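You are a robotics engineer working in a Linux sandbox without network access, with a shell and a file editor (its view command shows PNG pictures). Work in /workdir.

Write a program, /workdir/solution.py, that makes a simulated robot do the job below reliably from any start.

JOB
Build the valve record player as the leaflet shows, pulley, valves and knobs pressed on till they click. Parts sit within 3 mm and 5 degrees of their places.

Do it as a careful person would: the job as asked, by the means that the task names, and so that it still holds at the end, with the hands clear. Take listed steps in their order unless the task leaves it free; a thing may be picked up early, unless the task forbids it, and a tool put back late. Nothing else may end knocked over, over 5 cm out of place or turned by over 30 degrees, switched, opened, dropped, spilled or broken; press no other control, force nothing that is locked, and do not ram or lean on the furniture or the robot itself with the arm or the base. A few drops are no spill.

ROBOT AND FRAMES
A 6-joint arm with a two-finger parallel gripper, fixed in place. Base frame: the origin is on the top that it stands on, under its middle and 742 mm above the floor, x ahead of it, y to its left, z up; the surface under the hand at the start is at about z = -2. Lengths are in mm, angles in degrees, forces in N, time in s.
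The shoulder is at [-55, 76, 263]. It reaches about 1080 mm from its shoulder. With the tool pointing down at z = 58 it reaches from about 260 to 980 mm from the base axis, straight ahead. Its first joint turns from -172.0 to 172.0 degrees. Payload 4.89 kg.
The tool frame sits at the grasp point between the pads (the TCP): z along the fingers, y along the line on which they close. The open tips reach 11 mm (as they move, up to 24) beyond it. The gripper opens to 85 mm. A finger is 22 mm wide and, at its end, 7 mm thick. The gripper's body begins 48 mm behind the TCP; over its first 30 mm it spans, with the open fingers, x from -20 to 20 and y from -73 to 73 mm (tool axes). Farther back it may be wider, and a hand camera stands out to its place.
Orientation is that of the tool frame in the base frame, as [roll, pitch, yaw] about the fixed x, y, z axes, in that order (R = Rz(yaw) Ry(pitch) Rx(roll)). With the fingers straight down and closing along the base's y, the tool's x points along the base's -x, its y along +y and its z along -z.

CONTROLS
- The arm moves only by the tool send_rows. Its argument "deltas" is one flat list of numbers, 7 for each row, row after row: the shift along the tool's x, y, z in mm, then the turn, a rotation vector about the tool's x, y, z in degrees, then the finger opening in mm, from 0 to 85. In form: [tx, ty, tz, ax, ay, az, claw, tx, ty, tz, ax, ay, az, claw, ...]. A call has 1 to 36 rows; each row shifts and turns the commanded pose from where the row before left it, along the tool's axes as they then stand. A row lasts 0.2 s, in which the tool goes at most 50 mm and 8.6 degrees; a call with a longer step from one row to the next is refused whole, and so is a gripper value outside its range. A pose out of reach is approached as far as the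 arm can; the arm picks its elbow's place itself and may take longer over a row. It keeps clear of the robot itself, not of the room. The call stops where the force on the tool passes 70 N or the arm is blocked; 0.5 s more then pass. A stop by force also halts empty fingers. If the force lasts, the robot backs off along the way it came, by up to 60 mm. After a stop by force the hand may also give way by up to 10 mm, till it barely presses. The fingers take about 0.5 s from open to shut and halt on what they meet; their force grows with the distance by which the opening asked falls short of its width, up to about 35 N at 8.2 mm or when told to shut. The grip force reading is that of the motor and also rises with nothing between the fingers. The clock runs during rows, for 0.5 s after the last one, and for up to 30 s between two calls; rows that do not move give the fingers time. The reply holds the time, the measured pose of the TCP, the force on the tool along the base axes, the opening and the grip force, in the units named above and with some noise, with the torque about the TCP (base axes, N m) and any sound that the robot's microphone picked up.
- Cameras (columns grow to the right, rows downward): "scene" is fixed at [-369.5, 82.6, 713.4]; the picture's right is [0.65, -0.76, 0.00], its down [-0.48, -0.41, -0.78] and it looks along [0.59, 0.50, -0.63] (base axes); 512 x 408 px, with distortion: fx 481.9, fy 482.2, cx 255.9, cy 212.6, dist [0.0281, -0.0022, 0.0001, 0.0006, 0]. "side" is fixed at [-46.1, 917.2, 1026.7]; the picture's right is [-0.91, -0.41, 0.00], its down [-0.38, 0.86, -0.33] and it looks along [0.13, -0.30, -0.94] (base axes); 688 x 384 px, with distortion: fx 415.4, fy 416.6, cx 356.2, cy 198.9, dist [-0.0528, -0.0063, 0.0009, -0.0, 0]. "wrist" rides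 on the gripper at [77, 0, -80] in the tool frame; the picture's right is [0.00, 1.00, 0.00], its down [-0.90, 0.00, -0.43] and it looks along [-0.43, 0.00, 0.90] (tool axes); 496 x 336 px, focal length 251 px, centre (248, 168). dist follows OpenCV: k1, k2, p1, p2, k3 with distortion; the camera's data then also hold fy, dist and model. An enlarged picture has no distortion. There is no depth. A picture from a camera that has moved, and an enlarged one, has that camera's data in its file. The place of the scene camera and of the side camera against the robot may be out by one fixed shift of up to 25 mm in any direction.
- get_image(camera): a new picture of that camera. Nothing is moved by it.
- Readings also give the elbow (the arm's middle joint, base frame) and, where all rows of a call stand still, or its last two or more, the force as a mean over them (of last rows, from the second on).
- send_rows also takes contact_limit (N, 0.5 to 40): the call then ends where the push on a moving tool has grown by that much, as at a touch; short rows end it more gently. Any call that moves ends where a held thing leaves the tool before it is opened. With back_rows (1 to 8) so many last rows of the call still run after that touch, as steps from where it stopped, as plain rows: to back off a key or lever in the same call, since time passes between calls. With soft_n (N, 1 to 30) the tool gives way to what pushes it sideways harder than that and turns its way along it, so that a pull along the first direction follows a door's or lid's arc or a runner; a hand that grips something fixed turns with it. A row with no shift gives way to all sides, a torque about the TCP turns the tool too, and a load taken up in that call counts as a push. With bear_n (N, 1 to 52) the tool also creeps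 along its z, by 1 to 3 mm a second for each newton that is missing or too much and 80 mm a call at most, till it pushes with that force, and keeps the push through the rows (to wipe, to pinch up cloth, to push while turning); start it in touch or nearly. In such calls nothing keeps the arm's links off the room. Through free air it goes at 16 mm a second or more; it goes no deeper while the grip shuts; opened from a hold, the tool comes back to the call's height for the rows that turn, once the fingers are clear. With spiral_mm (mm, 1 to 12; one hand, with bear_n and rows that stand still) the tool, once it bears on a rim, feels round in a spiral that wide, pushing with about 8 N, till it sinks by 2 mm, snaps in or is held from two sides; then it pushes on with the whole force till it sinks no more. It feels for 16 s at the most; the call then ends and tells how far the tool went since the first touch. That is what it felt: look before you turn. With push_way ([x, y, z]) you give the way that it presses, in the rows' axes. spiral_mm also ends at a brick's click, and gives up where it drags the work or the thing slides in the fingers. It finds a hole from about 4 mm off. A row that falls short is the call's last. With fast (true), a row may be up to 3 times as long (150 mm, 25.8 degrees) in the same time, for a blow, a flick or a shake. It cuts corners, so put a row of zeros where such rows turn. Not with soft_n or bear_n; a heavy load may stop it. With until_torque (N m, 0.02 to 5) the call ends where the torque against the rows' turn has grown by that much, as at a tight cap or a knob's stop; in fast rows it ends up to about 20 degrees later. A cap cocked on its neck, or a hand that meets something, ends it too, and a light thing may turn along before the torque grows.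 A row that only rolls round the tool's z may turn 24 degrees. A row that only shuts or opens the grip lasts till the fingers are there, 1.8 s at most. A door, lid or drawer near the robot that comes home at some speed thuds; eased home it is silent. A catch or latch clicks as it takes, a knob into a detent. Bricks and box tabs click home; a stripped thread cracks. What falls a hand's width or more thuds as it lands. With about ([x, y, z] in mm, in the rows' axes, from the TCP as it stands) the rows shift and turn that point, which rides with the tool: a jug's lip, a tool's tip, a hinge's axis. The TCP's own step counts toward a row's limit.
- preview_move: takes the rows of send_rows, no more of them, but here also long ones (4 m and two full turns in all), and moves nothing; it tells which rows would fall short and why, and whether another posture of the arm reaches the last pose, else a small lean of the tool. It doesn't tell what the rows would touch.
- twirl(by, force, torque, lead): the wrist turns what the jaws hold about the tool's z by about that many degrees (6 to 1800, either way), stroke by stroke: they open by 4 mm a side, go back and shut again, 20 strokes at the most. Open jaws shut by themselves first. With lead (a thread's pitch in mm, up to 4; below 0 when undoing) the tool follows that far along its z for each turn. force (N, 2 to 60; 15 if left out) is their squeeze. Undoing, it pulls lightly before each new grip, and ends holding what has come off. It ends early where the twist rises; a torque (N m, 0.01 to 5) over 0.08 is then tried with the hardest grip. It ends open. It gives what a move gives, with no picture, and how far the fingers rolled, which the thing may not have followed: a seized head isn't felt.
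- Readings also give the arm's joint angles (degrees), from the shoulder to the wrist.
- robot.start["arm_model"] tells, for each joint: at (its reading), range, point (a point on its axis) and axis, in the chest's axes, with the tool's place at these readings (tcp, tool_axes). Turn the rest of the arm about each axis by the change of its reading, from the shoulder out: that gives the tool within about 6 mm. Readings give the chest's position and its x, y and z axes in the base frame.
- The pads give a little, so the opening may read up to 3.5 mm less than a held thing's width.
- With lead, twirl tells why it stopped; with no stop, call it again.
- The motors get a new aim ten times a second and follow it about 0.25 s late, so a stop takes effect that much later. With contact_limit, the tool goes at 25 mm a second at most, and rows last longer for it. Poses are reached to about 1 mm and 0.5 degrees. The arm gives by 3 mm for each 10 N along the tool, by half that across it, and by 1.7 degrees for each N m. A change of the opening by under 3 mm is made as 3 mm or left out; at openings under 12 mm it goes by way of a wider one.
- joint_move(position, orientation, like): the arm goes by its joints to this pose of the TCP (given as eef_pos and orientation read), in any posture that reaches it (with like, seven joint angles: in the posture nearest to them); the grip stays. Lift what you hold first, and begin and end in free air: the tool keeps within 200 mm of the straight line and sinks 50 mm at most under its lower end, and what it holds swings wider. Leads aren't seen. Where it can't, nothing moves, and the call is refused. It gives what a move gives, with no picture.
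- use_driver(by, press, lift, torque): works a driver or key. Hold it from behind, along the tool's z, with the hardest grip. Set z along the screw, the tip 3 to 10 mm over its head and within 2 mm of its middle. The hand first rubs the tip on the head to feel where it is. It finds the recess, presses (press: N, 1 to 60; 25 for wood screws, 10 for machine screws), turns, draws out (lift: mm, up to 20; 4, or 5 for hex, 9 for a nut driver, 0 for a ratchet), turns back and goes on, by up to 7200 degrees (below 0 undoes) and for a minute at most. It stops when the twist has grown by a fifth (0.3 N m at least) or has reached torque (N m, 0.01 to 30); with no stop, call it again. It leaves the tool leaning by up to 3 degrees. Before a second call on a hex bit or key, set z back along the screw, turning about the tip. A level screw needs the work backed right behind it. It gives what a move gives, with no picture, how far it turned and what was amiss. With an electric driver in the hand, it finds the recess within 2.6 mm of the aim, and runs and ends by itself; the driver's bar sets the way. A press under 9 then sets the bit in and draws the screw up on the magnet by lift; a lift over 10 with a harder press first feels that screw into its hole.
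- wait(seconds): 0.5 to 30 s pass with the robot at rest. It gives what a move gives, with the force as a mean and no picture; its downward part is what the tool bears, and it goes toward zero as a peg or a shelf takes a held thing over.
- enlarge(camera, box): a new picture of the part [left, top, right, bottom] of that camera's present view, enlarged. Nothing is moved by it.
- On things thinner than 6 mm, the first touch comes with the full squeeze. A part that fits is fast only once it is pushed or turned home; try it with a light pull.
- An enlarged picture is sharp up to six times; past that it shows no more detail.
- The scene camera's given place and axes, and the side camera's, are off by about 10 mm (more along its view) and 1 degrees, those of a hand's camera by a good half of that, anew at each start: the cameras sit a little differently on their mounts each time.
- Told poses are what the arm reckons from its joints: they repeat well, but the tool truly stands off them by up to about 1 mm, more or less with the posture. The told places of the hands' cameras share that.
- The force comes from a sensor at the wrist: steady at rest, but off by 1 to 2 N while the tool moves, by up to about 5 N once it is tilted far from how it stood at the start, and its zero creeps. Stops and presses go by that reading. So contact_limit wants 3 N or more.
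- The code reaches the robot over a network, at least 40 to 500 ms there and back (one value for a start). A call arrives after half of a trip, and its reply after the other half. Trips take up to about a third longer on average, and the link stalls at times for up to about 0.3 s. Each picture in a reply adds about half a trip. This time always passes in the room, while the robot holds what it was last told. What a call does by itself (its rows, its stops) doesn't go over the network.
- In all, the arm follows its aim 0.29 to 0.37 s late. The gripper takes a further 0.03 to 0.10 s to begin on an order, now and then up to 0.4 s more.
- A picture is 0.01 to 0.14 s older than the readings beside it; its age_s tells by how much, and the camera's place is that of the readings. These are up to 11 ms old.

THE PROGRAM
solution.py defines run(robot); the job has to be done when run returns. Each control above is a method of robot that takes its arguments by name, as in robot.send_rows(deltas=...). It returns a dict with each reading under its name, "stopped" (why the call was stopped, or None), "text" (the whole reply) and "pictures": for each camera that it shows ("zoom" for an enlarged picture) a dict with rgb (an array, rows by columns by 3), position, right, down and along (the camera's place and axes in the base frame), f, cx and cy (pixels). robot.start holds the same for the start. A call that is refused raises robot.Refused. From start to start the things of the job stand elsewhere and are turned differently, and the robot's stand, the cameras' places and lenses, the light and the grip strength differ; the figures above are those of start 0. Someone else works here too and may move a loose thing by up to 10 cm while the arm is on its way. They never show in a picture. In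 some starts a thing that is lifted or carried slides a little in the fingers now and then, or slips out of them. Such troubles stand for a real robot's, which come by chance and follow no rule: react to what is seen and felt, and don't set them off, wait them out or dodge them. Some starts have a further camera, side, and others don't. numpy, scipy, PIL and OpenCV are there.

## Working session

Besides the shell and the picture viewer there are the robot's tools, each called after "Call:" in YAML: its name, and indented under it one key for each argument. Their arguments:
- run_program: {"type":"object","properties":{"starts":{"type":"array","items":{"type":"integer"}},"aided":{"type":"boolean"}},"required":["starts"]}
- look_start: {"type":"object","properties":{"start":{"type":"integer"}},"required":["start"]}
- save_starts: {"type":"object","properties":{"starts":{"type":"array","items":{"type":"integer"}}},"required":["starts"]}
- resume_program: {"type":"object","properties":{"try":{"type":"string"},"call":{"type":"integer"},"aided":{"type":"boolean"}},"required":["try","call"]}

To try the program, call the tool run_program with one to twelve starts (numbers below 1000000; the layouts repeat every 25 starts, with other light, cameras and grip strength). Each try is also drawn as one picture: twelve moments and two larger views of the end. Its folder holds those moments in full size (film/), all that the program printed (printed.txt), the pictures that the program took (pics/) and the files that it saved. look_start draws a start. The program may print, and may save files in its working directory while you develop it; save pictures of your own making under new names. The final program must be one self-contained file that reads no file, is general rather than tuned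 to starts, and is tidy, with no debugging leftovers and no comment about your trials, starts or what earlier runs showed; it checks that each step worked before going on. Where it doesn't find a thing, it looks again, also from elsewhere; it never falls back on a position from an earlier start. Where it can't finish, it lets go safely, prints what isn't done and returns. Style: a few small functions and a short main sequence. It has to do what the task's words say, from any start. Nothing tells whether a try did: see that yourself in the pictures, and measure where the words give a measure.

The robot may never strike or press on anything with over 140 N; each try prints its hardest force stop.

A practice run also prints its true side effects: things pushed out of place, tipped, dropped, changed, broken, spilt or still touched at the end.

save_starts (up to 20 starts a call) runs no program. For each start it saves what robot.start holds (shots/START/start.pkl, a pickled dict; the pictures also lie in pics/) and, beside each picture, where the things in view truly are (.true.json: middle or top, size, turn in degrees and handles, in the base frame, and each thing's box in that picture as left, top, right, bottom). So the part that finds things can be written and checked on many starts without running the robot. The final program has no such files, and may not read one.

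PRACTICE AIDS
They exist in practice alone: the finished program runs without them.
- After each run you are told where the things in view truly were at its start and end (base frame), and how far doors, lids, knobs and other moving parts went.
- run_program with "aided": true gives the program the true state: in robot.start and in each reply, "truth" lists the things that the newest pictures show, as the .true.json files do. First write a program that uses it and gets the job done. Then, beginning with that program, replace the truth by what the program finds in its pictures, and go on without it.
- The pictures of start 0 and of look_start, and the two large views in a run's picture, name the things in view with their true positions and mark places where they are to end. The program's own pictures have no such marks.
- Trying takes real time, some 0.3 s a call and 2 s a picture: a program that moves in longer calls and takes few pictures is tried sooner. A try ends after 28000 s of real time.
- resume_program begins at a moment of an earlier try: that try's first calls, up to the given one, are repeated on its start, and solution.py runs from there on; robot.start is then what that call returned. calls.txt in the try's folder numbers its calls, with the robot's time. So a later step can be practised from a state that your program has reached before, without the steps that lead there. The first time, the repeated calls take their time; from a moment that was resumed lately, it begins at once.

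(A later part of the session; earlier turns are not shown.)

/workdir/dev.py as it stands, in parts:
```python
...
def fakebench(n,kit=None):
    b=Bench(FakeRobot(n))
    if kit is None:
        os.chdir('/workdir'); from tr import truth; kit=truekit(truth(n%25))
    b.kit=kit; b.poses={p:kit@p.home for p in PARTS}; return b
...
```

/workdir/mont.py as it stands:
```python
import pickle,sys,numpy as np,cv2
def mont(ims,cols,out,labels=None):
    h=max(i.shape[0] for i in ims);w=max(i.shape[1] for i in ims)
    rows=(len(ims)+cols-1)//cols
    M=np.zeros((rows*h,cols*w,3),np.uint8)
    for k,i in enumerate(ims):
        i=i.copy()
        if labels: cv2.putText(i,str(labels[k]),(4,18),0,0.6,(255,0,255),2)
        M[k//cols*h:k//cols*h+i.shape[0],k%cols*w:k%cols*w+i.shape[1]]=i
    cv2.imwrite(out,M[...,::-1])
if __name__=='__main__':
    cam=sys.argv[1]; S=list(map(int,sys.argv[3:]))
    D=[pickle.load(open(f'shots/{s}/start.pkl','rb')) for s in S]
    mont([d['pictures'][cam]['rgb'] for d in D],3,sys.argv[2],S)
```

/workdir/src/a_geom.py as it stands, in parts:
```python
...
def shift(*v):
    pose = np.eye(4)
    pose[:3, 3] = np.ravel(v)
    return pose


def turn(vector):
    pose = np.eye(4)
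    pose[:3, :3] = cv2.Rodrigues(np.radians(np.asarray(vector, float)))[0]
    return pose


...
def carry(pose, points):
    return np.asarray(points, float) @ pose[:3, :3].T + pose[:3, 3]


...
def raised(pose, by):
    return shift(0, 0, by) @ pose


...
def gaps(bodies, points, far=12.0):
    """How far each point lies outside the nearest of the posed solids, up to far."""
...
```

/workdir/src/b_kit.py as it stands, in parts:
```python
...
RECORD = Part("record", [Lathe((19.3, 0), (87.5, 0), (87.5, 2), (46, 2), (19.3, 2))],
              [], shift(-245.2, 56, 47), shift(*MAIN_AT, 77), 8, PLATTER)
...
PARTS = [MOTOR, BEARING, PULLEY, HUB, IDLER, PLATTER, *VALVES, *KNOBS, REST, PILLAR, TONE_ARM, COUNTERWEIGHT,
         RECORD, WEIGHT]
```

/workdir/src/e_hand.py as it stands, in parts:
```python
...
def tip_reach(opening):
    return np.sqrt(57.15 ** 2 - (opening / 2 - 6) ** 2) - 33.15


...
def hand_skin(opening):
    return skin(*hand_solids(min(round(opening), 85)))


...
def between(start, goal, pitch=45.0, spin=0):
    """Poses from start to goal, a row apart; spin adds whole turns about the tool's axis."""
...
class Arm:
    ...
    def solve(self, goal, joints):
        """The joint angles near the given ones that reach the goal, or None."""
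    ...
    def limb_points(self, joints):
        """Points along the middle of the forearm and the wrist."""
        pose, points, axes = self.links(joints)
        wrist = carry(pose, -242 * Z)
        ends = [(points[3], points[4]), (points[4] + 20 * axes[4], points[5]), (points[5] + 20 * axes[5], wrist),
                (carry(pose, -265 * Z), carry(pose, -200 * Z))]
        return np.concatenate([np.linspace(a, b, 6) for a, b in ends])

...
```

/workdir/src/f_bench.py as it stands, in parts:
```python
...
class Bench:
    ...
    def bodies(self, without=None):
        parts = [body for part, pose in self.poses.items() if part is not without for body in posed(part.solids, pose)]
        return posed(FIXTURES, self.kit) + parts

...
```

```bash
cd /workdir && cat src/f_bench.py src/g_search.py
```

```text
# ---------------------------------------------------------------- the bench

class Bench:
    """What is known of the work place, and moves that keep clear of it."""

    FLOOR = 100  # no loose part stands higher than this

    def __init__(self, robot):
        self.arm = Arm(robot)
        self.kit = None
        self.poses = {}         # where each part was last seen
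        self.load = None        # the held part and its pose in the tool frame
        self.clicked = set()

    @property
    def front(self):
        return heading(-self.kit[:3, 1])

    def bodies(self, without=None):
        parts = [body for part, pose in self.poses.items() if part is not without for body in posed(part.solids, pose)]
        return posed(FIXTURES, self.kit) + parts

    def seat(self, part):
        """Where a part belongs; it follows the part that carries it."""
        carrier = part.carrier
        seat = self.kit @ part.seat
        if carrier is None or not self.is_seated(carrier):
            return seat
        return shift((place(self.poses[carrier] @ inv(carrier.seat) @ part.seat) - place(seat)) * [1, 1, 0]) @ seat

    def is_seated(self, part):
        if part not in self.poses:
            return False
        off = inv(self.kit @ part.seat) @ self.poses[part]
        yaw = wrap(heading(off[:3, 0]) * 360 / part.period) * part.period / 360
        return norm(place(off)) < 2 and tilt(off) < 3 and (part.period < 180 or abs(yaw) < 3)

    def route(self, goal, headroom=0, reserve=3):
        """Poses that take the hand up, across and down to the goal, clear of everything, or None."""
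        arm, bodies = self.arm, self.bodies()
        points = hand_skin(arm.opening)
        if self.load:
            points = np.r_[points, carry(self.load[1], skin(*self.load[0].solids))]
        twist = wrap(lean_and_side(goal)[1] - lean_and_side(arm.pose)[1])
        for spin in 0, -np.sign(twist):
            for floor in self.kit[2, 3] + self.FLOOR + headroom + np.array([0, 25, 60, 120, 200]):
                up, over = (raised(end, max(floor - carry(end, points)[:, 2].min(), 0)) for end in (arm.pose, goal))
                if all(gaps(bodies, carry(pose, points)).min() > 8 for pose in between(up, over, 20, spin)):
                    path = between(arm.pose, up, 20) + [up] + between(up, over, 30 if self.load else 45, spin)
                    path += [over] + between(over, goal, 20) + [goal]
                    if arm.can_follow(path, bodies, reserve):
                        return path
                    break
        return None

    def travel(self, goal):
        path = self.route(goal)
        if path is None or not self.arm.follow(path):
            raise Trouble("the hand did not get there")

    def look(self, point, size, side=0, slant=5, distance=220, aside=0):
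        """A view of the point, from the given side (counted from the front) or the nearest one possible."""
        for farther, lower, other in product((0, 70), (0, 15, 30), (0, 45, 90, -45, 135, 180)):
            pose = self.arm.facing(point, self.front + side + other, slant + lower, distance + farther, aside)
            if hand_is_clear(pose, self.arm.opening, self.bodies(), 12) and (path := self.route(pose, reserve=12)):
                if self.arm.follow(path):
                    return self.arm.picture(point, size)
        raise Trouble("there is no place to look from")


# Point in the kit frame, size, side, slant, distance and angle off the camera's axis.
SURVEY = [((150, 40, 50), 90, 0, 5, 300, 0), ((150, 40, 50), 70, -50, 10, 210, 0), ((150, 40, 50), 60, 0, 42, 230, 0),
          ((150, 40, 50), 65, 0, 13, 240, 32), ((150, 40, 50), 65, 0, 13, 240, -32), ((150, 40, 50), 65, 70, -10, 210, 0),
          ((150, 40, 50), 65, 90, 42, 230, 0), ((150, 40, 50), 65, 160, 10, 230, 0), ((-55, 55, 50), 75, 40, 20, 210, 0)]


def glimpse_kit(bench):
    """Finds the kit roughly, first with the fixed cameras, then from above."""
    arm = bench.arm
    fixed = [spot_kit(View(picture)) for name, picture in arm.robot.start["pictures"].items() if name != "wrist"]
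    for (bench.kit, _), side in product(sorted(fixed, key=lambda found: -found[1]), (0, 60)):
        kit, score = spot_kit(bench.look(carry(bench.kit, (-20, -50, 45)), 999, side, 0, 400))
        say("kit", score)  # DBG
        if score > 0.45:
            return kit
    raise Trouble("the kit is not to be seen")


def sighting(view, pose):
    """Points on the plinth's fittings, with the pixels where a fit to this view has them."""
    points, pixels, _ = view.outline(posed(FITTINGS, pose))
    return view, carry(inv(pose), points[::8]), pixels[::8]


def adjust(bench, sightings):
    """Sets the kit's pose and the camera's mount so that all views agree on the plinth's fittings."""
    def misses(x):
        for view, *_ in sightings:
            view.pose = view.told @ nudge(np.eye(4), x[:6])
        kit = nudge(bench.kit, np.r_[x[6:9], 0, 0, x[9]])
        off = [(view.pixels(carry(kit, points)) - seen) / np.sqrt(len(seen)) for view, points, seen in sightings]
        return np.r_[np.concatenate(off).ravel(), x[:3] / 20, x[3:6] / 3]

    x = least_squares(misses, np.zeros(10)).x
    say("adjust", x, norm(misses(x)[:-6]) / np.sqrt(len(sightings)))  # DBG
    misses(x)
    bench.arm.mount, bench.kit = nudge(np.eye(4), x[:6]), nudge(bench.kit, np.r_[x[6:9], 0, 0, x[9]])


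def find_kit(bench):
    """Measures the kit's pose, and with it how the camera sits on the hand."""
    bench.kit, sightings = glimpse_kit(bench), []
    for point, *stance in SURVEY:
        view = bench.look(carry(bench.kit, point), *stance)
        yaws, radius = ([0], 12) if sightings else (range(-9, 10, 3), 30)
        guesses = [bench.kit @ shift(point) @ turn(yaw * Z) @ inv(shift(point)) for yaw in yaws]
        pose, share = match(FITTINGS, guesses, [view], radius, (9, 9, 5, 0.5, 0.5, 2))
        show("survey", view, FITTINGS, pose, share)  # DBG
        if share > 0.6:
            sightings.append(sighting(view, pose))
            adjust(bench, sightings)
    if len(sightings) < 6:
        raise Trouble("the plinth is not to be made out")
    for _ in range(2):
        adjust(bench, [sighting(view, refine(FITTINGS, bench.kit, [view], (0.5, 0.5, 0.1, 0.02, 0.02, 0.3))[0])
                       for view, *_ in sightings])
    keep("calibration", bench.kit, bench.arm.mount)  # DBG


# ---------------------------------------------------------------- finding parts

SURE = 0.42                             # the share of a part's edges that has to be seen
STANDING = (3, 3, 0.1, 0.1, 0.1, 3)     # the play of a part that rests in a known way
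LOOSE = (4, 4, 4, 10, 10, 10)


def ground_under(bench, point, radius):
    """The heights of the surfaces within radius of a point."""
    near = carry(inv(bench.kit), point) + np.r_[circle(radius, 0)[0], [0 * Z]]
    tops = [np.where(box.gap(near * [1, 1, 0] + box.high * Z) <= 0, box.high[2], -99) for box in GROUND]
    if bench.is_seated(PLATTER):
        tops.append(np.where(norm(near[:, :2], axis=1) < 85, RECORD.seat[2, 3], -99))
    return np.unique(np.max(tops, 0)) + bench.kit[2, 3]


def laid(part, attitude, point, level):
    """The part in that attitude, with its middle over the point, resting on the level."""
    return shift(*(point - carry(attitude, part.middle))[:2], level - carry(attitude, part.points)[:, 2].min()) @ attitude


def attitudes(part, tilts, pitch):
    """Ways for a part to lie, so close together that its ends lie about pitch apart."""
    yaws = np.arange(0, 360, min(np.degrees(pitch / part.size), 20))
    if part.size > 50:
        tilts = (0, 90, -90, 180) if part is TONE_ARM else (0,)
    return [turn(yaw * Z) @ turn(lean * X) for lean in tilts if lean <= 90 or not part.reversible
            for yaw in (yaws if lean % 180 or part.period >= 180 else [0])]


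def strange_edges(bench, part, view):
    """The view's edge field without what the known things and the fingers account for."""
    known = np.zeros(view.rgb.shape[:2], np.uint8)
    bodies = bench.bodies(without=part) + posed(FITTINGS + SLOTS, bench.kit)
    for pixel in view.outline(bodies)[1]:
        cv2.circle(known, np.int32(pixel.round()), 3, 1, -1)
    for solid, pose in view.screens + bodies:
        if solid in LEAFLETS or norm(solid.high - solid.low) < 110:
            points = carry(pose @ inv(solid.at), skin(solid))
            points = points[carry(inv(view.pose), points)[:, 2] > 20]
            if len(points):
                hull = np.int32(cv2.convexHull(np.float32(view.pixels(points))))
                cv2.polylines(cv2.fillConvexPoly(known, hull, 1), [hull], True, 1, 5)
    field = view.edge_field(1.1)
    return field * (norm(field, axis=2) ** 2 * (known == 0))[..., None]


def leads(bench, part, view):
    """Points where an overview shows something like the part, with their scores."""
    field, found = strange_edges(bench, part, view), []
    span = max(part.size, 15) * view.scale(view.on_level(view.centre, 30))
    sums = cv2.GaussianBlur(np.dstack([field, norm(field, axis=2)]), (0, 0), span / 2.5) * span
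    energy = sums[..., 2] - norm(sums[..., :2], axis=2)  # straight edges cancel out
    for _ in range(8):
        _, peak, _, pixel = cv2.minMaxLoc(energy)
        if peak < 0.5:
            break
        cv2.circle(energy, pixel, int(1.4 * span), 0, -1)
        level = ground_under(bench, view.on_level(np.array(pixel), 35), 1).max()
        point = view.on_level(np.array(pixel), level + min(part.size, 30) / 1.5)
        offsets = grid(*[np.arange(-18, 19, 1.5) * max(part.size / 50, 1)] * 2, 0).reshape(-1, 3)
        scores = np.array([agreement(posed(part.solids, laid(part, attitude, point, level)), view, field, offsets)
                           for attitude in attitudes(part, (0, 50, 85, 125, 180), 9)]).max(0)
        found.append((scores.max(), point + offsets[scores.argmax()]))
    return [lead for lead in found if lead[0] > 0.13]


def examine(bench, part, point):
    """Looks at a point from two sides; returns the part's pose if it lies there."""
    views = [bench.look(point, part.size + 22, side, slant, 200 + part.size) for side, slant in ((0, 8), (80, 25))]
    levels, others = ground_under(bench, point, 15), bench.bodies(without=part)
    heights = [level - levels[0] + extra for level in levels for extra in (0, 4)]
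    guesses = [laid(part, attitude, point, levels[0]) for attitude in attitudes(part, (0, 25, 50, 70, 88, 125, 180), 6)]
    count = len(guesses)
    guesses += [pose for pose in (bench.kit @ part.home, bench.seat(part)) if norm(place(pose) - point) < 60]
    pose, share = match(part.solids, guesses, views, 18, LOOSE, others, heights)
    if tilt(pose) > 90 and part.reversible:
        pose = pose @ shift(2 * part.middle) @ turn(180 * X)
    if tilt(pose) < 3:
        pose = nudge(pose @ shift(part.middle), np.r_[0 * Z, swing(pose[:3, 2], Z)]) @ shift(-part.middle)
    floating = min(carry(pose, part.points)[:, 2].min() - np.r_[levels, [g[2, 3] for g in guesses[count:]]], key=abs)
    if abs(floating) < 2:
        pose = refine(part.solids, raised(pose, -floating), views[:1], STANDING, others)[0]
    say("examined", carry(inv(bench.kit) @ pose, part.middle), tilt(pose), floating, share)  # DBG
    for view in views: show("examine " + part.name, view, part.solids, pose, share)  # DBG
    return pose if share > SURE and gaps(others, carry(pose, part.points)).min() > -4 else None


OVERVIEWS = [(250, -190), (250, 50), (0, -190), (0, 50), (-230, -150), (-230, 50), (250, -380), (0, -380)]


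def search(bench, part, last_pose):
    """Looks for a part all over the bench, beginning where it was last seen."""
    last, tried = carry(inv(bench.kit) @ last_pose, part.middle)[:2], []
    for side, spot in product((0, 90), sorted(OVERVIEWS, key=lambda spot: norm(spot - last))):
        view = bench.look(carry(bench.kit, (*spot, 10)), 140, side, 5, 380)
        found = sorted(leads(bench, part, view), key=lambda lead: -lead[0])
        show("overview " + part.name, view, None, None, 0); say("leads", [(round(float(s), 2), carry(inv(bench.kit), p).round()) for s, p in found])  # DBG
        for _, point in found[:3]:
            if all(norm(point - other) > 10 for other in tried):
                tried.append(point)
                if (pose := examine(bench, part, point)) is not None:
                    bench.poses[part] = pose
                    return
    raise Trouble(f"the {part.name} is not to be found")


def confirm(bench, part, view, radius=5):
    """Corrects a part's pose from a view; tells whether the part is about where it was thought to be."""
    pose, share = match(part.solids, [bench.poses[part]], [view], radius, STANDING, bench.bodies(without=part))
    show(part.name, view, part.solids, pose, share); say("   off", carry(inv(bench.kit), place(pose)), place(inv(bench.kit) @ pose) - place(inv(bench.kit) @ bench.poses[part]))  # DBG
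    if share > SURE:
        bench.poses[part] = pose
    return share > SURE


def take_stock(bench):
    """Sees which parts are where they were packed, and finds the others."""
    bench.poses = {part: bench.kit @ part.home for part in PARTS}
    missing = []
    for spot in (320, -142, 45), (320, -2, 45), (320, 102, 45):
        view = bench.look(carry(bench.kit, spot), 85, 0, 12, 300)
        near = [part for part in PARTS if (np.abs(place(part.home) - spot) < (70, 40, 99)).all()]
        missing += [part for part in near if not confirm(bench, part, view)]
    for part in missing:
        del bench.poses[part]
    for part in sorted(missing, key=lambda part: -part.size):
        search(bench, part, bench.kit @ part.home)
```

```bash
cd /workdir && cat src/h_plan.py src/i_steps.py exp/e4.py dev.py
```

```text
# ---------------------------------------------------------------- choosing a grip

SPREAD, RELEASE = 14, 7  # how much wider than a part the fingers open to take it and to leave it


@dataclass
class Plan:
    grasp: np.ndarray   # the tool's pose in the part's frame
    width: float
    target: np.ndarray  # where the part is to go
    depth: float        # the way that it slides into that place
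    short: float        # the last bit of that way, which it has to slide by itself


def rolls(step):
    return np.array([turn(angle * Z) for angle in range(0, 360, step)])


def grasps(part):
    """All ways to hold a part: their costs, tool poses and widths."""
    found = []
    pitches = [*range(-170, 181, 10), -15, -5, 5, 15]
    for (rank, (low, high, width)), pitch, past in product(enumerate(part.holds), pitches, (0, 3, 6)):
        stretch = np.outer(np.arange(low + 0.25, high, 0.5), Z)
        for height in np.arange(low - 10.5, high, 2) + 11 * abs(np.sin(np.radians(pitch))):
            tips = shift(-np.sign(pitch) * past, 0, height) @ pointing_down(0, pitch)
            x, _, z = carry(inv(tips), stretch).T
            touch = 0.5 * ((np.abs(x) < 9) & (z < 0) & (z > -18)).sum()
            if touch >= 4.5 and (pitch or not past):
                cost = 3 * rank + 60 / touch + norm(carry(tips, -9 * Z) - part.middle) / 30
                found.append((cost, tips @ shift(0, 0, -tip_reach(width)), width))
    length = 2 * part.middle[2]
    for aside, way in product((0, -4, 4), (90, -90)) if part.size < 35 else ():
        endwise = shift(part.middle) @ turn(way * X) @ pointing_down(0) @ shift(aside, 0, 3 - tip_reach(length))
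        found.append((20 + abs(aside), endwise, length))
    costs, tools, widths = map(np.array, zip(*found))
    ways = {REST: rolls(180) @ turn(90 * Z), TONE_ARM: rolls(180)}.get(part, rolls(15))
    return np.tile(costs, len(ways)), (ways[:, None] @ tools).reshape(-1, 4, 4), np.tile(widths, len(ways))


def awkwardness(bench, poses):
    """The cost of a hand's poses: none with the hand upright and its camera to the front."""
    lean = np.degrees(np.arccos(np.clip(-poses[..., 2, 2], -1, 1)))
    side = wrap(heading([poses[..., 0, 0], poses[..., 1, 0]]) - bench.front)
    return np.where(lean > 61, np.inf, (lean / 14) ** 2 + lean / 8 + np.abs(side - 5) / 60)


def room_test(bench, part):
    """A test of whether the hand can come down to a pose and work its fingers there."""
    others, known = bench.bodies(without=part), {}

    def has_room(tool, width, extra):
        exact, rough = (width, *tool.round(1).flat), (*tool[:3, :3].round(1).flat, *(place(tool) // 50))
        if exact not in known and known.get(rough, True):
            known[exact] = all(hand_is_clear(raised(tool, height), width + more, others)
                               for height, more in ((0, 0), (0, extra), (12, extra), (30, extra)))
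            if known[exact] and rough not in known:
                known[rough] = bench.route(tool, 2 * part.middle[2], 12) is not None
        return known.get(exact) and known[rough]

    return has_room


def choose(bench, part, targets, depth):
    """The least awkward plan that takes a part from where it lies to one of the targets, or None."""
    pose, has_room = bench.poses[part], room_test(bench, part)
    shorts = [short for short in (0, 3, 6, 9) if short <= depth / 2 and not (short and part.clicks)]
    taking, tools, widths = grasps(part)
    taking = taking + awkwardness(bench, pose @ tools)
    options = [(cost + awkwardness(bench, targets @ grasp), grasp, width)
               for cost, grasp, width in zip(taking, tools, widths) if cost < np.inf]
    best, least = None, np.inf
    for costs, grasp, width in sorted(options, key=lambda option: option[0].min()):
        fits = (gaps(posed(part.solids, pose), carry(raised(pose @ grasp, height), hand_skin(width + more))).min() > 0.2
                for height, more in ((0, 2), (10, SPREAD - 4), (25, SPREAD - 4)))
        if costs.min() < least and has_room(pose @ grasp, width, SPREAD) and all(fits):
            for short, k in product(shorts, costs.argsort()):
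                if costs[k] + short < least and has_room(raised(targets[k] @ grasp, short), width, RELEASE):
                    best, least = Plan(grasp, width, targets[k], depth, short), costs[k] + short - 0.3
    if best: say("plan", part.name, "cost %.1f" % least, "w", best.width, "tip", carry(best.grasp, tip_reach(best.width) * Z), "short", best.short, *[(round(float(norm(lean_and_side(p)[0]))), round(float(wrap(lean_and_side(p)[1] - bench.front)))) for p in (pose @ best.grasp, best.target @ best.grasp)], "depth", depth, "tilt", round(tilt(best.target)))  # DBG
    return best


def plan_move(bench, part):
    """A plan to seat the part; failing that, one to lay it out in the open for a better grip."""
    if plan := choose(bench, part, bench.seat(part) @ rolls(part.period), part.depth):
        return plan
    lying = min(range(45, 100), key=lambda lean: -carry(turn(lean * X), part.points - part.middle)[:, 2].min())
    spots = carry(bench.kit, [(x, -305, GROUND[0].high[2]) for x in (60, -40, 160)])
    spot = max(spots, key=lambda spot: gaps(bench.bodies(without=part)[len(FIXTURES):], spot[None], 120.0)[0])
    for lean in 0, lying:
        targets = [laid(part, turn((bench.front + yaw) * Z) @ turn(lean * X) @ roll, spot, spot[2])
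                   for yaw in ((0, 180) if lean else (90,)) for roll in rolls(part.period)]
        if plan := choose(bench, part, np.array(targets), 0):
            return plan
    raise Trouble(f"the {part.name} lies where the hand cannot take it")


# ---------------------------------------------------------------- taking and placing

def close_up(bench, part, pose):
    return bench.arm.picture(carry(pose, part.middle), part.size + 6)


def take(bench, part, plan):
    """Grips the part, after a last look at it from just above."""
    arm, tips = bench.arm, tip_reach(plan.width) * Z
    goal = bench.poses[part] @ plan.grasp
    height = carry(bench.poses[part], part.points)[:, 2].max() - carry(goal, tips)[2] + 8
    arm.grip(plan.width + SPREAD)
    bench.travel(raised(goal, height + 15))
    if not confirm(bench, part, close_up(bench, part, bench.poses[part])):
        raise Trouble(f"the {part.name} has been moved")
    goal = bench.poses[part] @ plan.grasp
    arm.move(raised(goal, height))
    arm.move(goal, 5, contact_limit=12)
    if norm(place(goal) - place(arm.pose)) > 2:
        raise Trouble(f"something keeps the fingers from the {part.name}")
    arm.aim(goal, tips)
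    arm.grip(plan.width - 9)
    if not -3 < arm.opening - plan.width < 1.5:
        raise Trouble(f"the fingers missed the {part.name}")
    bench.load = part, inv(arm.pose) @ bench.poses.pop(part)
    see_load(bench)  # DBG


def see_load(bench):
    """Measures how the held part sits in the fingers; it may have slid."""
    part, pose = bench.load
    tool = bench.arm.pose
    view = close_up(bench, part, tool @ pose).within(tool)
    found, share = match(part.solids, [pose], [view], 2.4, (1, 1, 0.1, 0.2, 0.5, 2))
    free, fshare = refine(part.solids, found, [view], (3, 0.3, 3, 0.2, 5, 2))  # DBG
    say("   in hand", place(found) - place(pose), turn_of(found @ inv(pose)), share, "free", place(free) - place(pose), turn_of(free @ inv(pose)), fshare)  # DBG
    if share < SURE or norm(carry(found, part.middle) - carry(pose, part.middle)) > 1:
        guesses = [nudge(pose, np.r_[-slide * tool[2, :3], lean * Y]) for slide in (0, 3, 6, 10) for lean in (0, -8, 8)]
        found, share = match(part.solids, guesses, [view], 4, (1, 0.5, 4, 0.3, 6, 2))
        say("   SLID", place(found) - place(pose), turn_of(found @ inv(pose)), share)  # DBG
    show("held " + part.name, view.within(inv(tool)), part.solids, tool @ found, share)  # DBG
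    if share < SURE:
        raise Trouble(f"the {part.name} has slipped")
    bench.load = part, found


def feel_in(bench, plan):
    """Lowers the held part into its place; where it bears on the rim, the hand feels round for the hole."""
    arm, foot = bench.arm, place(bench.load[1])
    goal = plan.target @ inv(bench.load[1])
    arm.aim(raised(goal, plan.depth + 1.5), foot)
    if plan.depth:
        arm.aim(raised(goal, plan.depth - 3.5), foot, tries=1)
        say("   entered", plan.depth - (arm.pose - goal)[2, 3], arm.force)  # DBG
        if (arm.pose - goal)[2, 3] > plan.depth - 2:
            arm.move(raised(arm.pose, 3))
            arm.follow([arm.pose] * 8, bear_n=10, spiral_mm=3, push_way=(-arm.pose[2, :3]).tolist())
    arm.move(raised(arm.pose, plan.short - 0.7 - (arm.pose - goal)[2, 3]), 3, contact_limit=25)
    say("   left", (arm.pose - goal)[:3, 3], arm.force)  # DBG
    return (arm.pose - goal)[2, 3] < max(plan.depth - 4, 3)


def put(bench, plan):
    """Brings the held part over its place, feels it in and lets go."""
    arm, part = bench.arm, bench.load[0]
    bench.travel(raised(plan.target @ inv(bench.load[1]), plan.depth + 12))
    see_load(bench)
    feel_in(bench, plan)
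    arm.grip(plan.width + RELEASE)
    bench.poses[part], bench.load = plan.target, None
    arm.move(raised(arm.pose, 2 * part.middle[2] + 10))
    if not confirm(bench, part, close_up(bench, part, plan.target)):
        say("NOT CONFIRMED")


def press(bench, part):
    """Presses on the part's top with the shut fingertips, harder step by step, till it clicks."""
    arm, tips = bench.arm, tip_reach(0) * Z
    top = shift(carry(bench.poses[part], 2 * part.middle)) @ pointing_down(bench.front) @ shift(-tips)
    arm.grip(0)
    bench.travel(raised(top, 10))
    arm.aim(raised(top, 4), tips)
    clicks, idle, sunk = arm.clicks, arm.force, 0
    while arm.clicks == clicks and (arm.force - idle)[2] < 52 and sunk < 45:
        arm.move(shift(*0.08 * (arm.force - idle)[:2], -3) @ arm.pose)
        sunk += 3
    say("   pressed", arm.clicks - clicks, arm.force, (arm.pose - top)[:3, 3])  # DBG
    arm.move(raised(arm.pose, sunk + 25))
    if arm.clicks > clicks:
        bench.clicked.add(part)
def run(robot):
    bench = Bench(robot)
    find_kit(bench)
    take_stock(bench)
    for part in PARTS:
        if part is RECORD: continue
        try:
            for _ in range(2):
                plan = plan_move(bench, part)
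                take(bench, part, plan)
                put(bench, plan)
                if plan.depth: break
            if part.clicks: press(bench,part)
            print(part.name, bench.is_seated(part), part in bench.clicked, end='; ')
        except Trouble as t:
            print(part.name, t); say('TROUBLE',t)
            bench.arm.grip(bench.arm.opening+10); bench.load=None; bench.arm.move(raised(bench.arm.pose,60))
import glob,os,json,pickle,time
os.makedirs('/tmp/devw',exist_ok=True)
for f in sorted(glob.glob('/workdir/src/[a-y]_*.py')): exec(compile(open(f).read(),f,'exec'))
from mont import mont
def say(*a): print(*a)
def keep(*a): pass
def show(*a): pass
def log_reply(*a): pass
def pic(run,n,kind='zoom'):
    f=glob.glob(f'/workdir/runs/{run}/pics/{n:03d}_{kind}.png')[0]
    d=json.load(open(f[:-4]+'.json')); d['rgb']=cv2.imread(f)[...,::-1].copy(); return d
def overlay(v,solids,pose,others=(),k=2,gain=1):
    im=cv2.resize(np.clip(255*(v.rgb/255)**(1/gain),0,255).astype(np.uint8),None,fx=k,fy=k,interpolation=cv2.INTER_CUBIC)
    P,px,n=v.outline(posed(solids,pose),others)
    for p in px: cv2.circle(im,tuple(np.round(((p+.5)*k-.5)*16).astype(int).tolist()),12,(0,255,0),-1,cv2.LINE_AA,4)
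    return im
def tri(*obs):
    A=np.zeros((3,3));b=np.zeros(3)
    for v,uv in obs:
        p=place(v.pose); d=unit(v.pose[:3,:3]@np.r_[(np.array(uv)-v.centre)/v.f,1]);M=np.eye(3)-np.outer(d,d);A+=M;b+=M@p
    return np.linalg.solve(A,b)
def kept(run):
    out=[]
    with open(f'/workdir/runs/{run}/keep.pkl','rb') as f:
        while True:
            try: out.append(pickle.load(f))
            except EOFError: return out
def kview(e):
    t,_,n,label,rgb,told,pose,f,centre,ap,op,ppose,share=e
    v=View(dict(right=told[:3,0],down=told[:3,1],along=told[:3,2],position=told[:3,3],f=f,cx=centre[0]+.5,cy=centre[1]+.5,rgb=rgb),inv(told)@pose,posed(hand_solids(round(op))[4:],ap))
    v.label,v.hand,v.opening,v.fit,v.share,v.n=label,ap,op,ppose,share,n
    return v
def views(run): return {e[2]:kview(e) for e in kept(run) if e[1]=='view'}
def calib(run): return [e[2:] for e in kept(run) if e[1]=='calibration'][-1]
class FakeRobot:
    class Refused(Exception): pass
    def __init__(s,n): s.start=pickle.load(open(f'/workdir/shots/{n%25}/start.pkl','rb'))
    def preview_move(s,**k): return {}
def fakebench(n,kit=None):
    b=Bench(FakeRobot(n))
    if kit is None:
        os.chdir('/workdir'); from tr import truth; kit=truekit(truth(n%25))
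    b.kit=kit; b.poses={p:kit@p.home for p in PARTS}; return b
SL={'drive motor':(320,-177),'idler wheel':(255,-107),'platter':(-245,-131.5),'record weight':(385,-37),'arm rest':(320,103),'counterweight':(385,103),'motor pulley':(385,-177),'vinyl single':(-245,56)}
def truekit(truth):
    A=np.array([SL[t['name']] for t in truth if t['name'] in SL]); B=np.array([t['centre'][:2] for t in truth if t['name'] in SL])
    a=(A-A.mean(0))@[1,1j]; b=(B-B.mean(0))@[1,1j]; yaw=np.degrees(np.angle((b*a.conj()).sum()))
    return shift(*B.mean(0),0)@turn(yaw*Z)@shift(*-A.mean(0),0)
```

View /workdir/runs/012_start0/film.png

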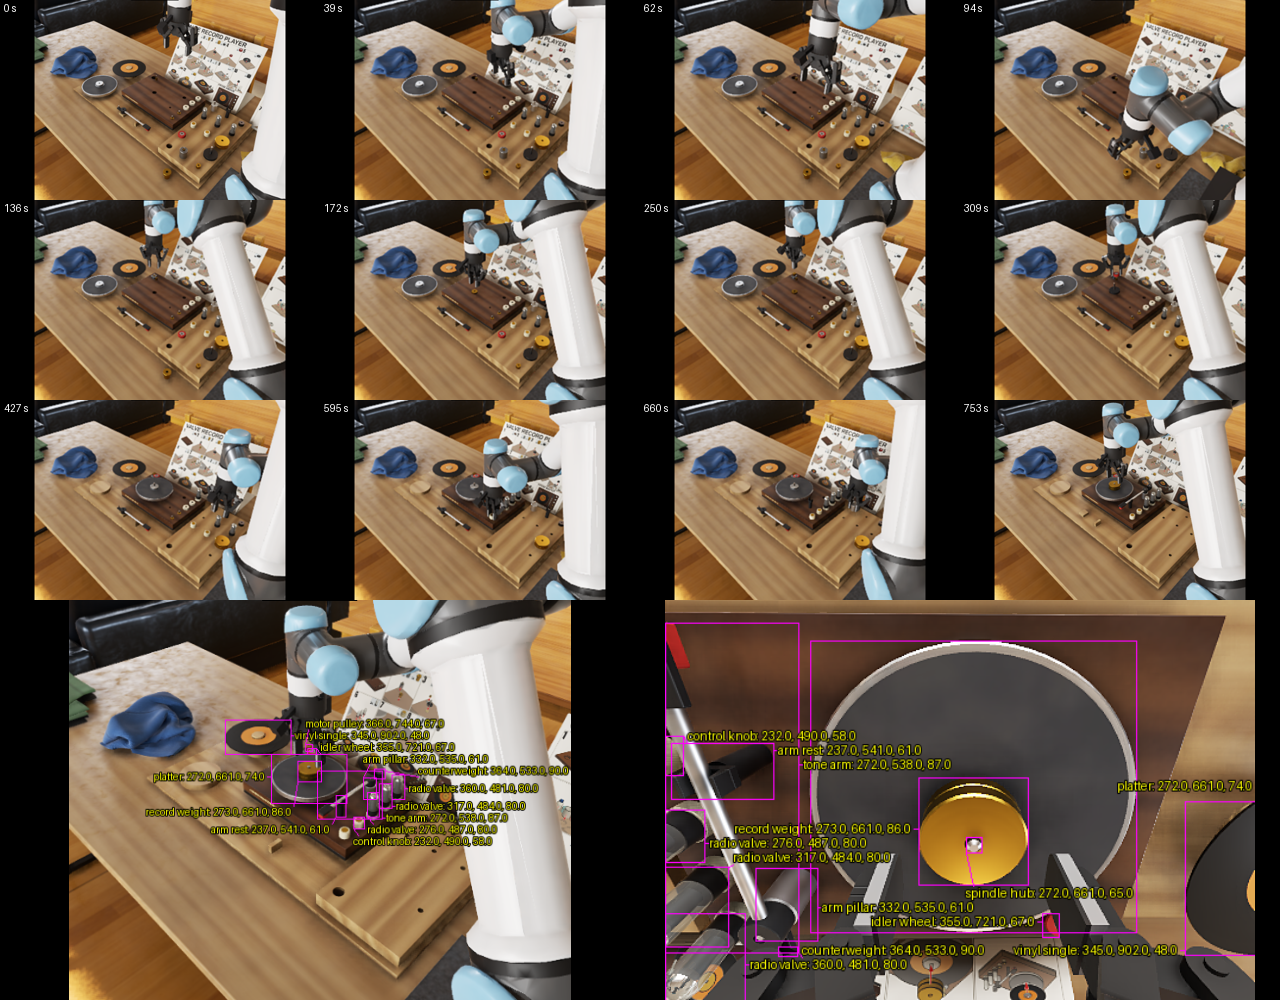

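```bash
cd /workdir && ls runs runs/012_start0 | head -80; cat runs/012_start0/printed.txt; tail -5 runs/012_start0/calls.txt; grep -n "plan\|pressed" runs/012_start0/log.txt; cat ov.py mq.py mp.py; ls exp
```

```text
runs:
002_start1
004_start16
005_start0
006_start20
007_start16
007_start21
007_start9
008_start0
009_start0
010_start0
011_start0
012_start0

runs/012_start0:
calls.txt
film
film.png
keep.pkl
log.txt
o001.jpg
o002.jpg
o003.jpg
o004.jpg
o005.jpg
o006.jpg
o007.jpg
o008.jpg
o009.jpg
o010.jpg
o011.jpg
o012.jpg
o013.jpg
o014.jpg
o015.jpg
o016.jpg
o017.jpg
o018.jpg
o019.jpg
o020.jpg
o021.jpg
o022.jpg
o023.jpg
o024.jpg
o025.jpg
o026.jpg
o027.jpg
o028.jpg
o029.jpg
o030.jpg
o031.jpg
o032.jpg
o033.jpg
o034.jpg
o035.jpg
o036.jpg
o037.jpg
o038.jpg
o039.jpg
o040.jpg
o041.jpg
o042.jpg
o043.jpg
o044.jpg
o045.jpg
o046.jpg
o047.jpg
o048.jpg
o049.jpg
o050.jpg
o051.jpg
o052.jpg
o053.jpg
o054.jpg
o055.jpg
o056.jpg
o057.jpg
o058.jpg
o059.jpg
o060.jpg
drive motor True False; main bearing True False; motor pulley True False; spindle hub True False; idler wheel True False; platter True False; radio valve False False; radio valve True False; radio valve False False; control knob True False; control knob True False; arm rest True False; arm pillar True False; tone arm True False; counterweight True False; record weight True False; 816 748.4 s send_rows
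817 750.2 s send_rows
818 751.5 s send_rows
819 752.8 s send_rows
820 752.9 s enlarge
72:  68.4 plan drive motor cost 8.5 w 28.0 tip [ 0.   0.  25.5] short 0 (0, 0) (0, 30) depth 24 tilt 0
100: 124.8 plan main bearing cost 10.4 w 28.0 tip [-0.   0.  23.5] short 0 (0, 4) (0, 0) depth 22 tilt 0
134: 170.0 plan motor pulley cost 6.4 w 16.0 tip [0.  0.  1.5] short 0 (0, 0) (0, 30) depth 11 tilt 0
190: 238.4    pressed 0 [-3.9 -6.8 58. ] [ 1.22  0.84 -0.58]
192: 240.1 plan spindle hub cost 7.4 w 7 tip [ 1.5  -2.6  38.41] short 0 (10, 30) (10, 0) depth 26 tilt 0
226: 282.9 plan idler wheel cost 6.6 w 30.0 tip [0.  0.  1.5] short 0 (0, 0) (0, 45) depth 12 tilt 0
263: 319.5 plan platter cost 12.1 w 38 tip [-1.5   2.6  14.26] short 0 (5, 30) (5, 0) depth 36 tilt 0
297: 364.8 plan radio valve cost 5.1 w 22.0 tip [0.  0.  9.5] short 0 (0, 0) (0, 0) depth 8 tilt 0
347: 419.2    pressed 0 [-10.8  -3.6  62.4] [-1.79  1.51 -0.87]
349: 420.7 plan radio valve cost 5.1 w 22.0 tip [0.  0.  9.5] short 0 (0, 0) (0, 0) depth 8 tilt 0
403: 472.7    pressed 0 [-3.5 -7.1 63. ] [ 1.84  0.39 -0.88]
405: 474.1 plan radio valve cost 5.1 w 22.0 tip [0.  0.  9.5] short 0 (0, 0) (0, 0) depth 8 tilt 0
454: 528.0    pressed 0 [-3.4 -5.7 56.7] [ 0.97  0.68 -0.78]
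456: 529.5 plan control knob cost 5.0 w 22.0 tip [0.  0.  1.5] short 0 (0, 0) (0, 0) depth 12 tilt 0
503: 568.7    pressed 0 [-4.4 -5.8 58.9] [ 0.07  0.16 -0.58]
505: 570.2 plan control knob cost 5.0 w 22.0 tip [0.  0.  1.5] short 0 (0, 0) (0, 0) depth 12 tilt 0
552: 615.9    pressed 0 [-2.6 -5.2 57.1] [-0.26  0.75 -0.58]
554: 617.4 plan arm rest cost 4.8 w 18.0 tip [ 0.   0.  47.5] short 0 (0, 0) (0, 0) depth 18 tilt 0
588: 645.0 plan arm pillar cost 4.0 w 26.0 tip [ 0.   0.  23.5] short 0 (0, 0) (0, -45) depth 20 tilt 0
618: 672.4 plan tone arm cost 7.1 w 24 tip [0.  0.  1.5] short 0 (0, 90) (0, 0) depth 17 tilt 0
652: 701.6 plan counterweight cost 5.5 w 22.0 tip [0.  0.  1.5] short 0 (0, 0) (0, 0) depth 13.5 tilt 0
680: 724.5 plan record weight cost 3.3 w 52.0 tip [0.  0.  1.5] short 0 (0, 0) (0, 0) depth 15 tilt 0
import sys,cv2,glob
from mont import mont
# ov.py run cols scale idx...
d,cols,sc=sys.argv[1],int(sys.argv[2]),float(sys.argv[3]); idx=[]
for a in sys.argv[4:]:
    if '_' in a: d=a; continue
    x,_,y=a.partition('-'); idx+=[f'runs/{d}/o{i:03d}.jpg' for i in range(int(x),int(y or x)+1)]
mont([cv2.resize(cv2.imread(f)[...,::-1],None,fx=sc,fy=sc,interpolation=cv2.INTER_AREA) for f in idx if glob.glob(f)],cols,'v/a.png')
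import sys,cv2,glob,os
from mont import mont
# mq.py rundir cols out from to  (by order of pictures) [scale]
d=sys.argv[1];cols=int(sys.argv[2]);out=sys.argv[3]
fs=[f for f in sorted(glob.glob(d+'/pics/*.png'),key=lambda f:int(os.path.basename(f).split('_')[0])) if '/000_' not in f]
print(len(fs))
fs=fs[int(sys.argv[4]):int(sys.argv[5])]
sc=float(sys.argv[6]) if len(sys.argv)>6 else 1
mont([cv2.resize(cv2.imread(f)[...,::-1],None,fx=sc,fy=sc,interpolation=cv2.INTER_AREA) for f in fs],cols,out,[os.path.basename(f)[:-4] for f in fs])
import sys,cv2,glob,os
from mont import mont
# mp.py rundir cols out idx...
d=sys.argv[1];cols=int(sys.argv[2]);out=sys.argv[3]
fs=sorted(glob.glob(d+'/pics/*.png'))
idx=[]
for a in sys.argv[4:]:
    if '-' in a: x,y=a.split('-'); idx+=range(int(x),int(y)+1)
    else: idx.append(int(a))
fs=[f for i in idx for f in fs if int(os.path.basename(f).split('_')[0])==i]
mont([cv2.imread(f)[...,::-1] for f in fs],cols,out,[os.path.basename(f)[:-4] for f in fs])
ba1.py
e1.py
e2.py
e3.py
e4.py
e5.py
lib0.py
m1.py
vis0.py
```

```bash
cd /workdir && cat > t.py <<'E'
from dev import *
def edge_grasp(flip,bite=14):
    return shift(87.5-bite+tip_reach(2),0,1)@turn(-90*Y)@turn(flip*Z)
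for n in (0,10,21,3,15,20):
    b=fakebench(n)
    for p in PARTS[:-2]: b.poses[p]=b.kit@p.seat
    arm=b.arm; print(n, carry(inv(b.kit),(60,0,0)).round())
    others=b.bodies(without=RECORD)
    for name,base,tilts in (('pick',b.kit@RECORD.home,(6,10,14,18)),('place',b.kit@RECORD.seat,(4,7))):
      for flip in (90,-90):
        for t in tilts:
            row=[]
            for d in range(-130,1,10):
                piv=30 if name=='pick' else 82
                rec=base@turn(d*Z)@shift(-piv,0,0)@turn(-t*Y)@shift(piv,0,0)
                tool=rec@edge_grasp(flip)
                if name=='pick': tool=raised(tool,-110*np.sin(np.radians(t)))
                g=gaps(others,carry(tool,hand_skin(16)),30.).min()
                j=arm.joints; ok=True
                for pose in between(arm.pose,raised(tool,100))+between(raised(tool,100),tool):
                    j2=arm.solve(pose,j)
                    if j2 is None or np.abs(j2-j).max()>35: ok=False;break
                    j=j2
                if ok and ((j<arm.model['range'][:,0]-.1)|(j>arm.model['range'][:,1]+.1)).any(): row.append('%3d/lim'%g);continue
                row.append('%3d/%3d'%(g,gaps(others,arm.limb_points(j),99.).min()) if ok else '%3d/ --'%g)
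            print(name,'%3d %2d'%(flip,t),*row)
    if n==10: break
print(arm.model['range'].T)
E
python3 t.py
```

```text
0 [ 674. -167.    0.]
pick  90  6 -10/ -- -10/ -- -10/ -- -10/ -- -10/ -- -10/ -- -10/ -- -10/-21 -18/-21 -23/-22 -23/-22 -23/-22 -23/-22 -23/-22
pick  90 10  -4/ --  -4/ --  -4/ --  -6/ --  -6/ --  -6/ --  -4/-14  -4/-19 -14/-21 -21/-22 -23/-23 -23/-23 -23/-22 -23/-22
pick  90 14  -3/ --  -3/ --  -3/ --  -7/ --  -7/ --  -7/ 25  -3/ 10  -3/-11 -11/-15 -16/-14 -20/-13 -22/-17 -22/-17 -22/-18
pick  90 18   0/ --   0/ --   0/ --  -7/ --  -7/ --  -7/ 25   0/  5   0/ -6  -9/-10 -21/-12 -23/-13 -23/-14 -23/-14 -23/-16
pick -90  6 -10/ -- -10/ -- -10/ -- -10/ -- -10/ -- -10/ -- -10/ -- -10/-21 -18/-21 -23/-22 -23/-22 -23/-22 -23/-22 -23/-22
pick -90 10  -4/ --  -4/ --  -4/ --  -6/ --  -6/ --  -6/ --  -4/-14  -4/-19 -14/-21 -21/-22 -23/-23 -23/-23 -23/-23 -23/-22
pick -90 14  -3/ --  -3/ --  -3/ --  -7/ --  -7/ --  -7/ 25  -3/ 10  -3/-11 -11/-15 -16/-14 -20/-13 -22/-17 -22/-17 -22/-18
pick -90 18   0/ --   0/ --   0/ --  -7/ --  -7/ --  -7/ 24   0/  5   0/ -6  -5/-10 -21/-12 -23/-13 -23/-14 -23/-14 -23/-16
place  90  4  -9/ --  -9/ --  -9/ 96  -9/ 97  -9/lim  -9/lim  -9/ -7  -9/ -9  -9/-10  -9/-10 -21/lim -21/lim -21/lim -21/lim
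place  90  7   4/ --   4/ --   4/ 99   4/ 99   4/lim   4/ 45   4/ 19   4/ 14   4/ -4  -2/ -4  -8/-10  -8/lim  -8/lim  -8/-11
place -90  4  -9/ --  -9/ --  -9/lim  -9/lim  -9/lim  -9/lim  -9/ -7  -9/ -9  -9/-10  -9/-10 -21/lim -21/lim -21/lim -21/lim
place -90  7   4/ --   4/ --   4/lim   4/lim   4/lim   4/ 45   4/ 19   4/ 14   4/ -4  -2/ -4  -8/-10  -8/lim  -8/lim  -8/-11
10 [ 726. -232.    0.]
pick  90  6 -10/ -- -10/ -- -10/ -- -10/ -- -10/ -- -10/ -- -10/ -- -10/ -- -18/-22 -23/-22 -23/-22 -23/-22 -23/-22 -23/-22
pick  90 10  -4/ --  -4/ --  -4/ --  -6/ --  -6/ --  -6/ --  -4/ --  -4/-20 -14/-22 -21/-22 -23/-23 -23/-23 -23/-22 -23/-22
pick  90 14  -3/ --  -3/ --  -3/ --  -7/ --  -7/ --  -7/ --  -3/ --  -3/ -7 -11/-15 -16/-14 -20/-13 -22/-17 -22/-17 -22/-18
pick  90 18   0/ --   0/ --   0/ --  -7/ --  -7/ --  -7/ --   0/ --   0/ -8  -9/-11 -21/-13 -23/-14 -23/-14 -23/-14 -23/-16
pick -90  6 -10/ -- -10/ -- -10/ -- -10/ -- -10/ -- -10/ -- -10/ -- -10/ -- -18/-22 -23/-22 -23/-22 -23/-22 -23/-22 -23/-22
pick -90 10  -4/ --  -4/ --  -4/ --  -6/ --  -6/ --  -6/ --  -4/ --  -4/-20 -14/-22 -21/-22 -23/-23 -23/-23 -23/-22 -23/-22
pick -90 14  -3/ --  -3/ --  -3/ --  -7/ --  -7/ --  -7/ --  -3/ --  -3/ -8 -11/-15 -16/-14 -20/-13 -22/-17 -22/-17 -22/-18
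pick -90 18   0/ --   0/ --   0/ --  -7/ --  -7/ --  -7/ --   0/ --   0/ -8  -5/-11 -21/-13 -23/-13 -23/-14 -23/-14 -23/-16
place  90  4  -9/ --  -9/ --  -9/ 96  -9/lim  -9/lim  -9/ -5  -9/ -9  -9/ -9  -9/-10  -9/-10 -21/-11 -21/-11 -21/-11 -21/-11
place  90  7   4/ --   4/ --   4/ 99   4/ 99   4/lim   4/ 25   4/ 16   4/ 13   4/ -4  -2/ -4  -8/-10  -8/-10  -8/-10  -8/-11
place -90  4  -9/ --  -9/ --  -9/lim  -9/lim  -9/lim  -9/ -5  -9/ -8  -9/ -9  -9/-10  -9/-10 -21/-11 -21/-11 -21/-11 -21/-11
place -90  7   4/ --   4/ --   4/lim   4/lim   4/lim   4/ 25   4/ 16   4/ 13   4/ -4  -2/ -4  -8/-10  -8/-10  -8/-10  -8/-11
[[-170.  -95.    0.    2.  -66. -170. -175.]
 [ 170.  112.    0.  164.  273.  170.  175.]]
```

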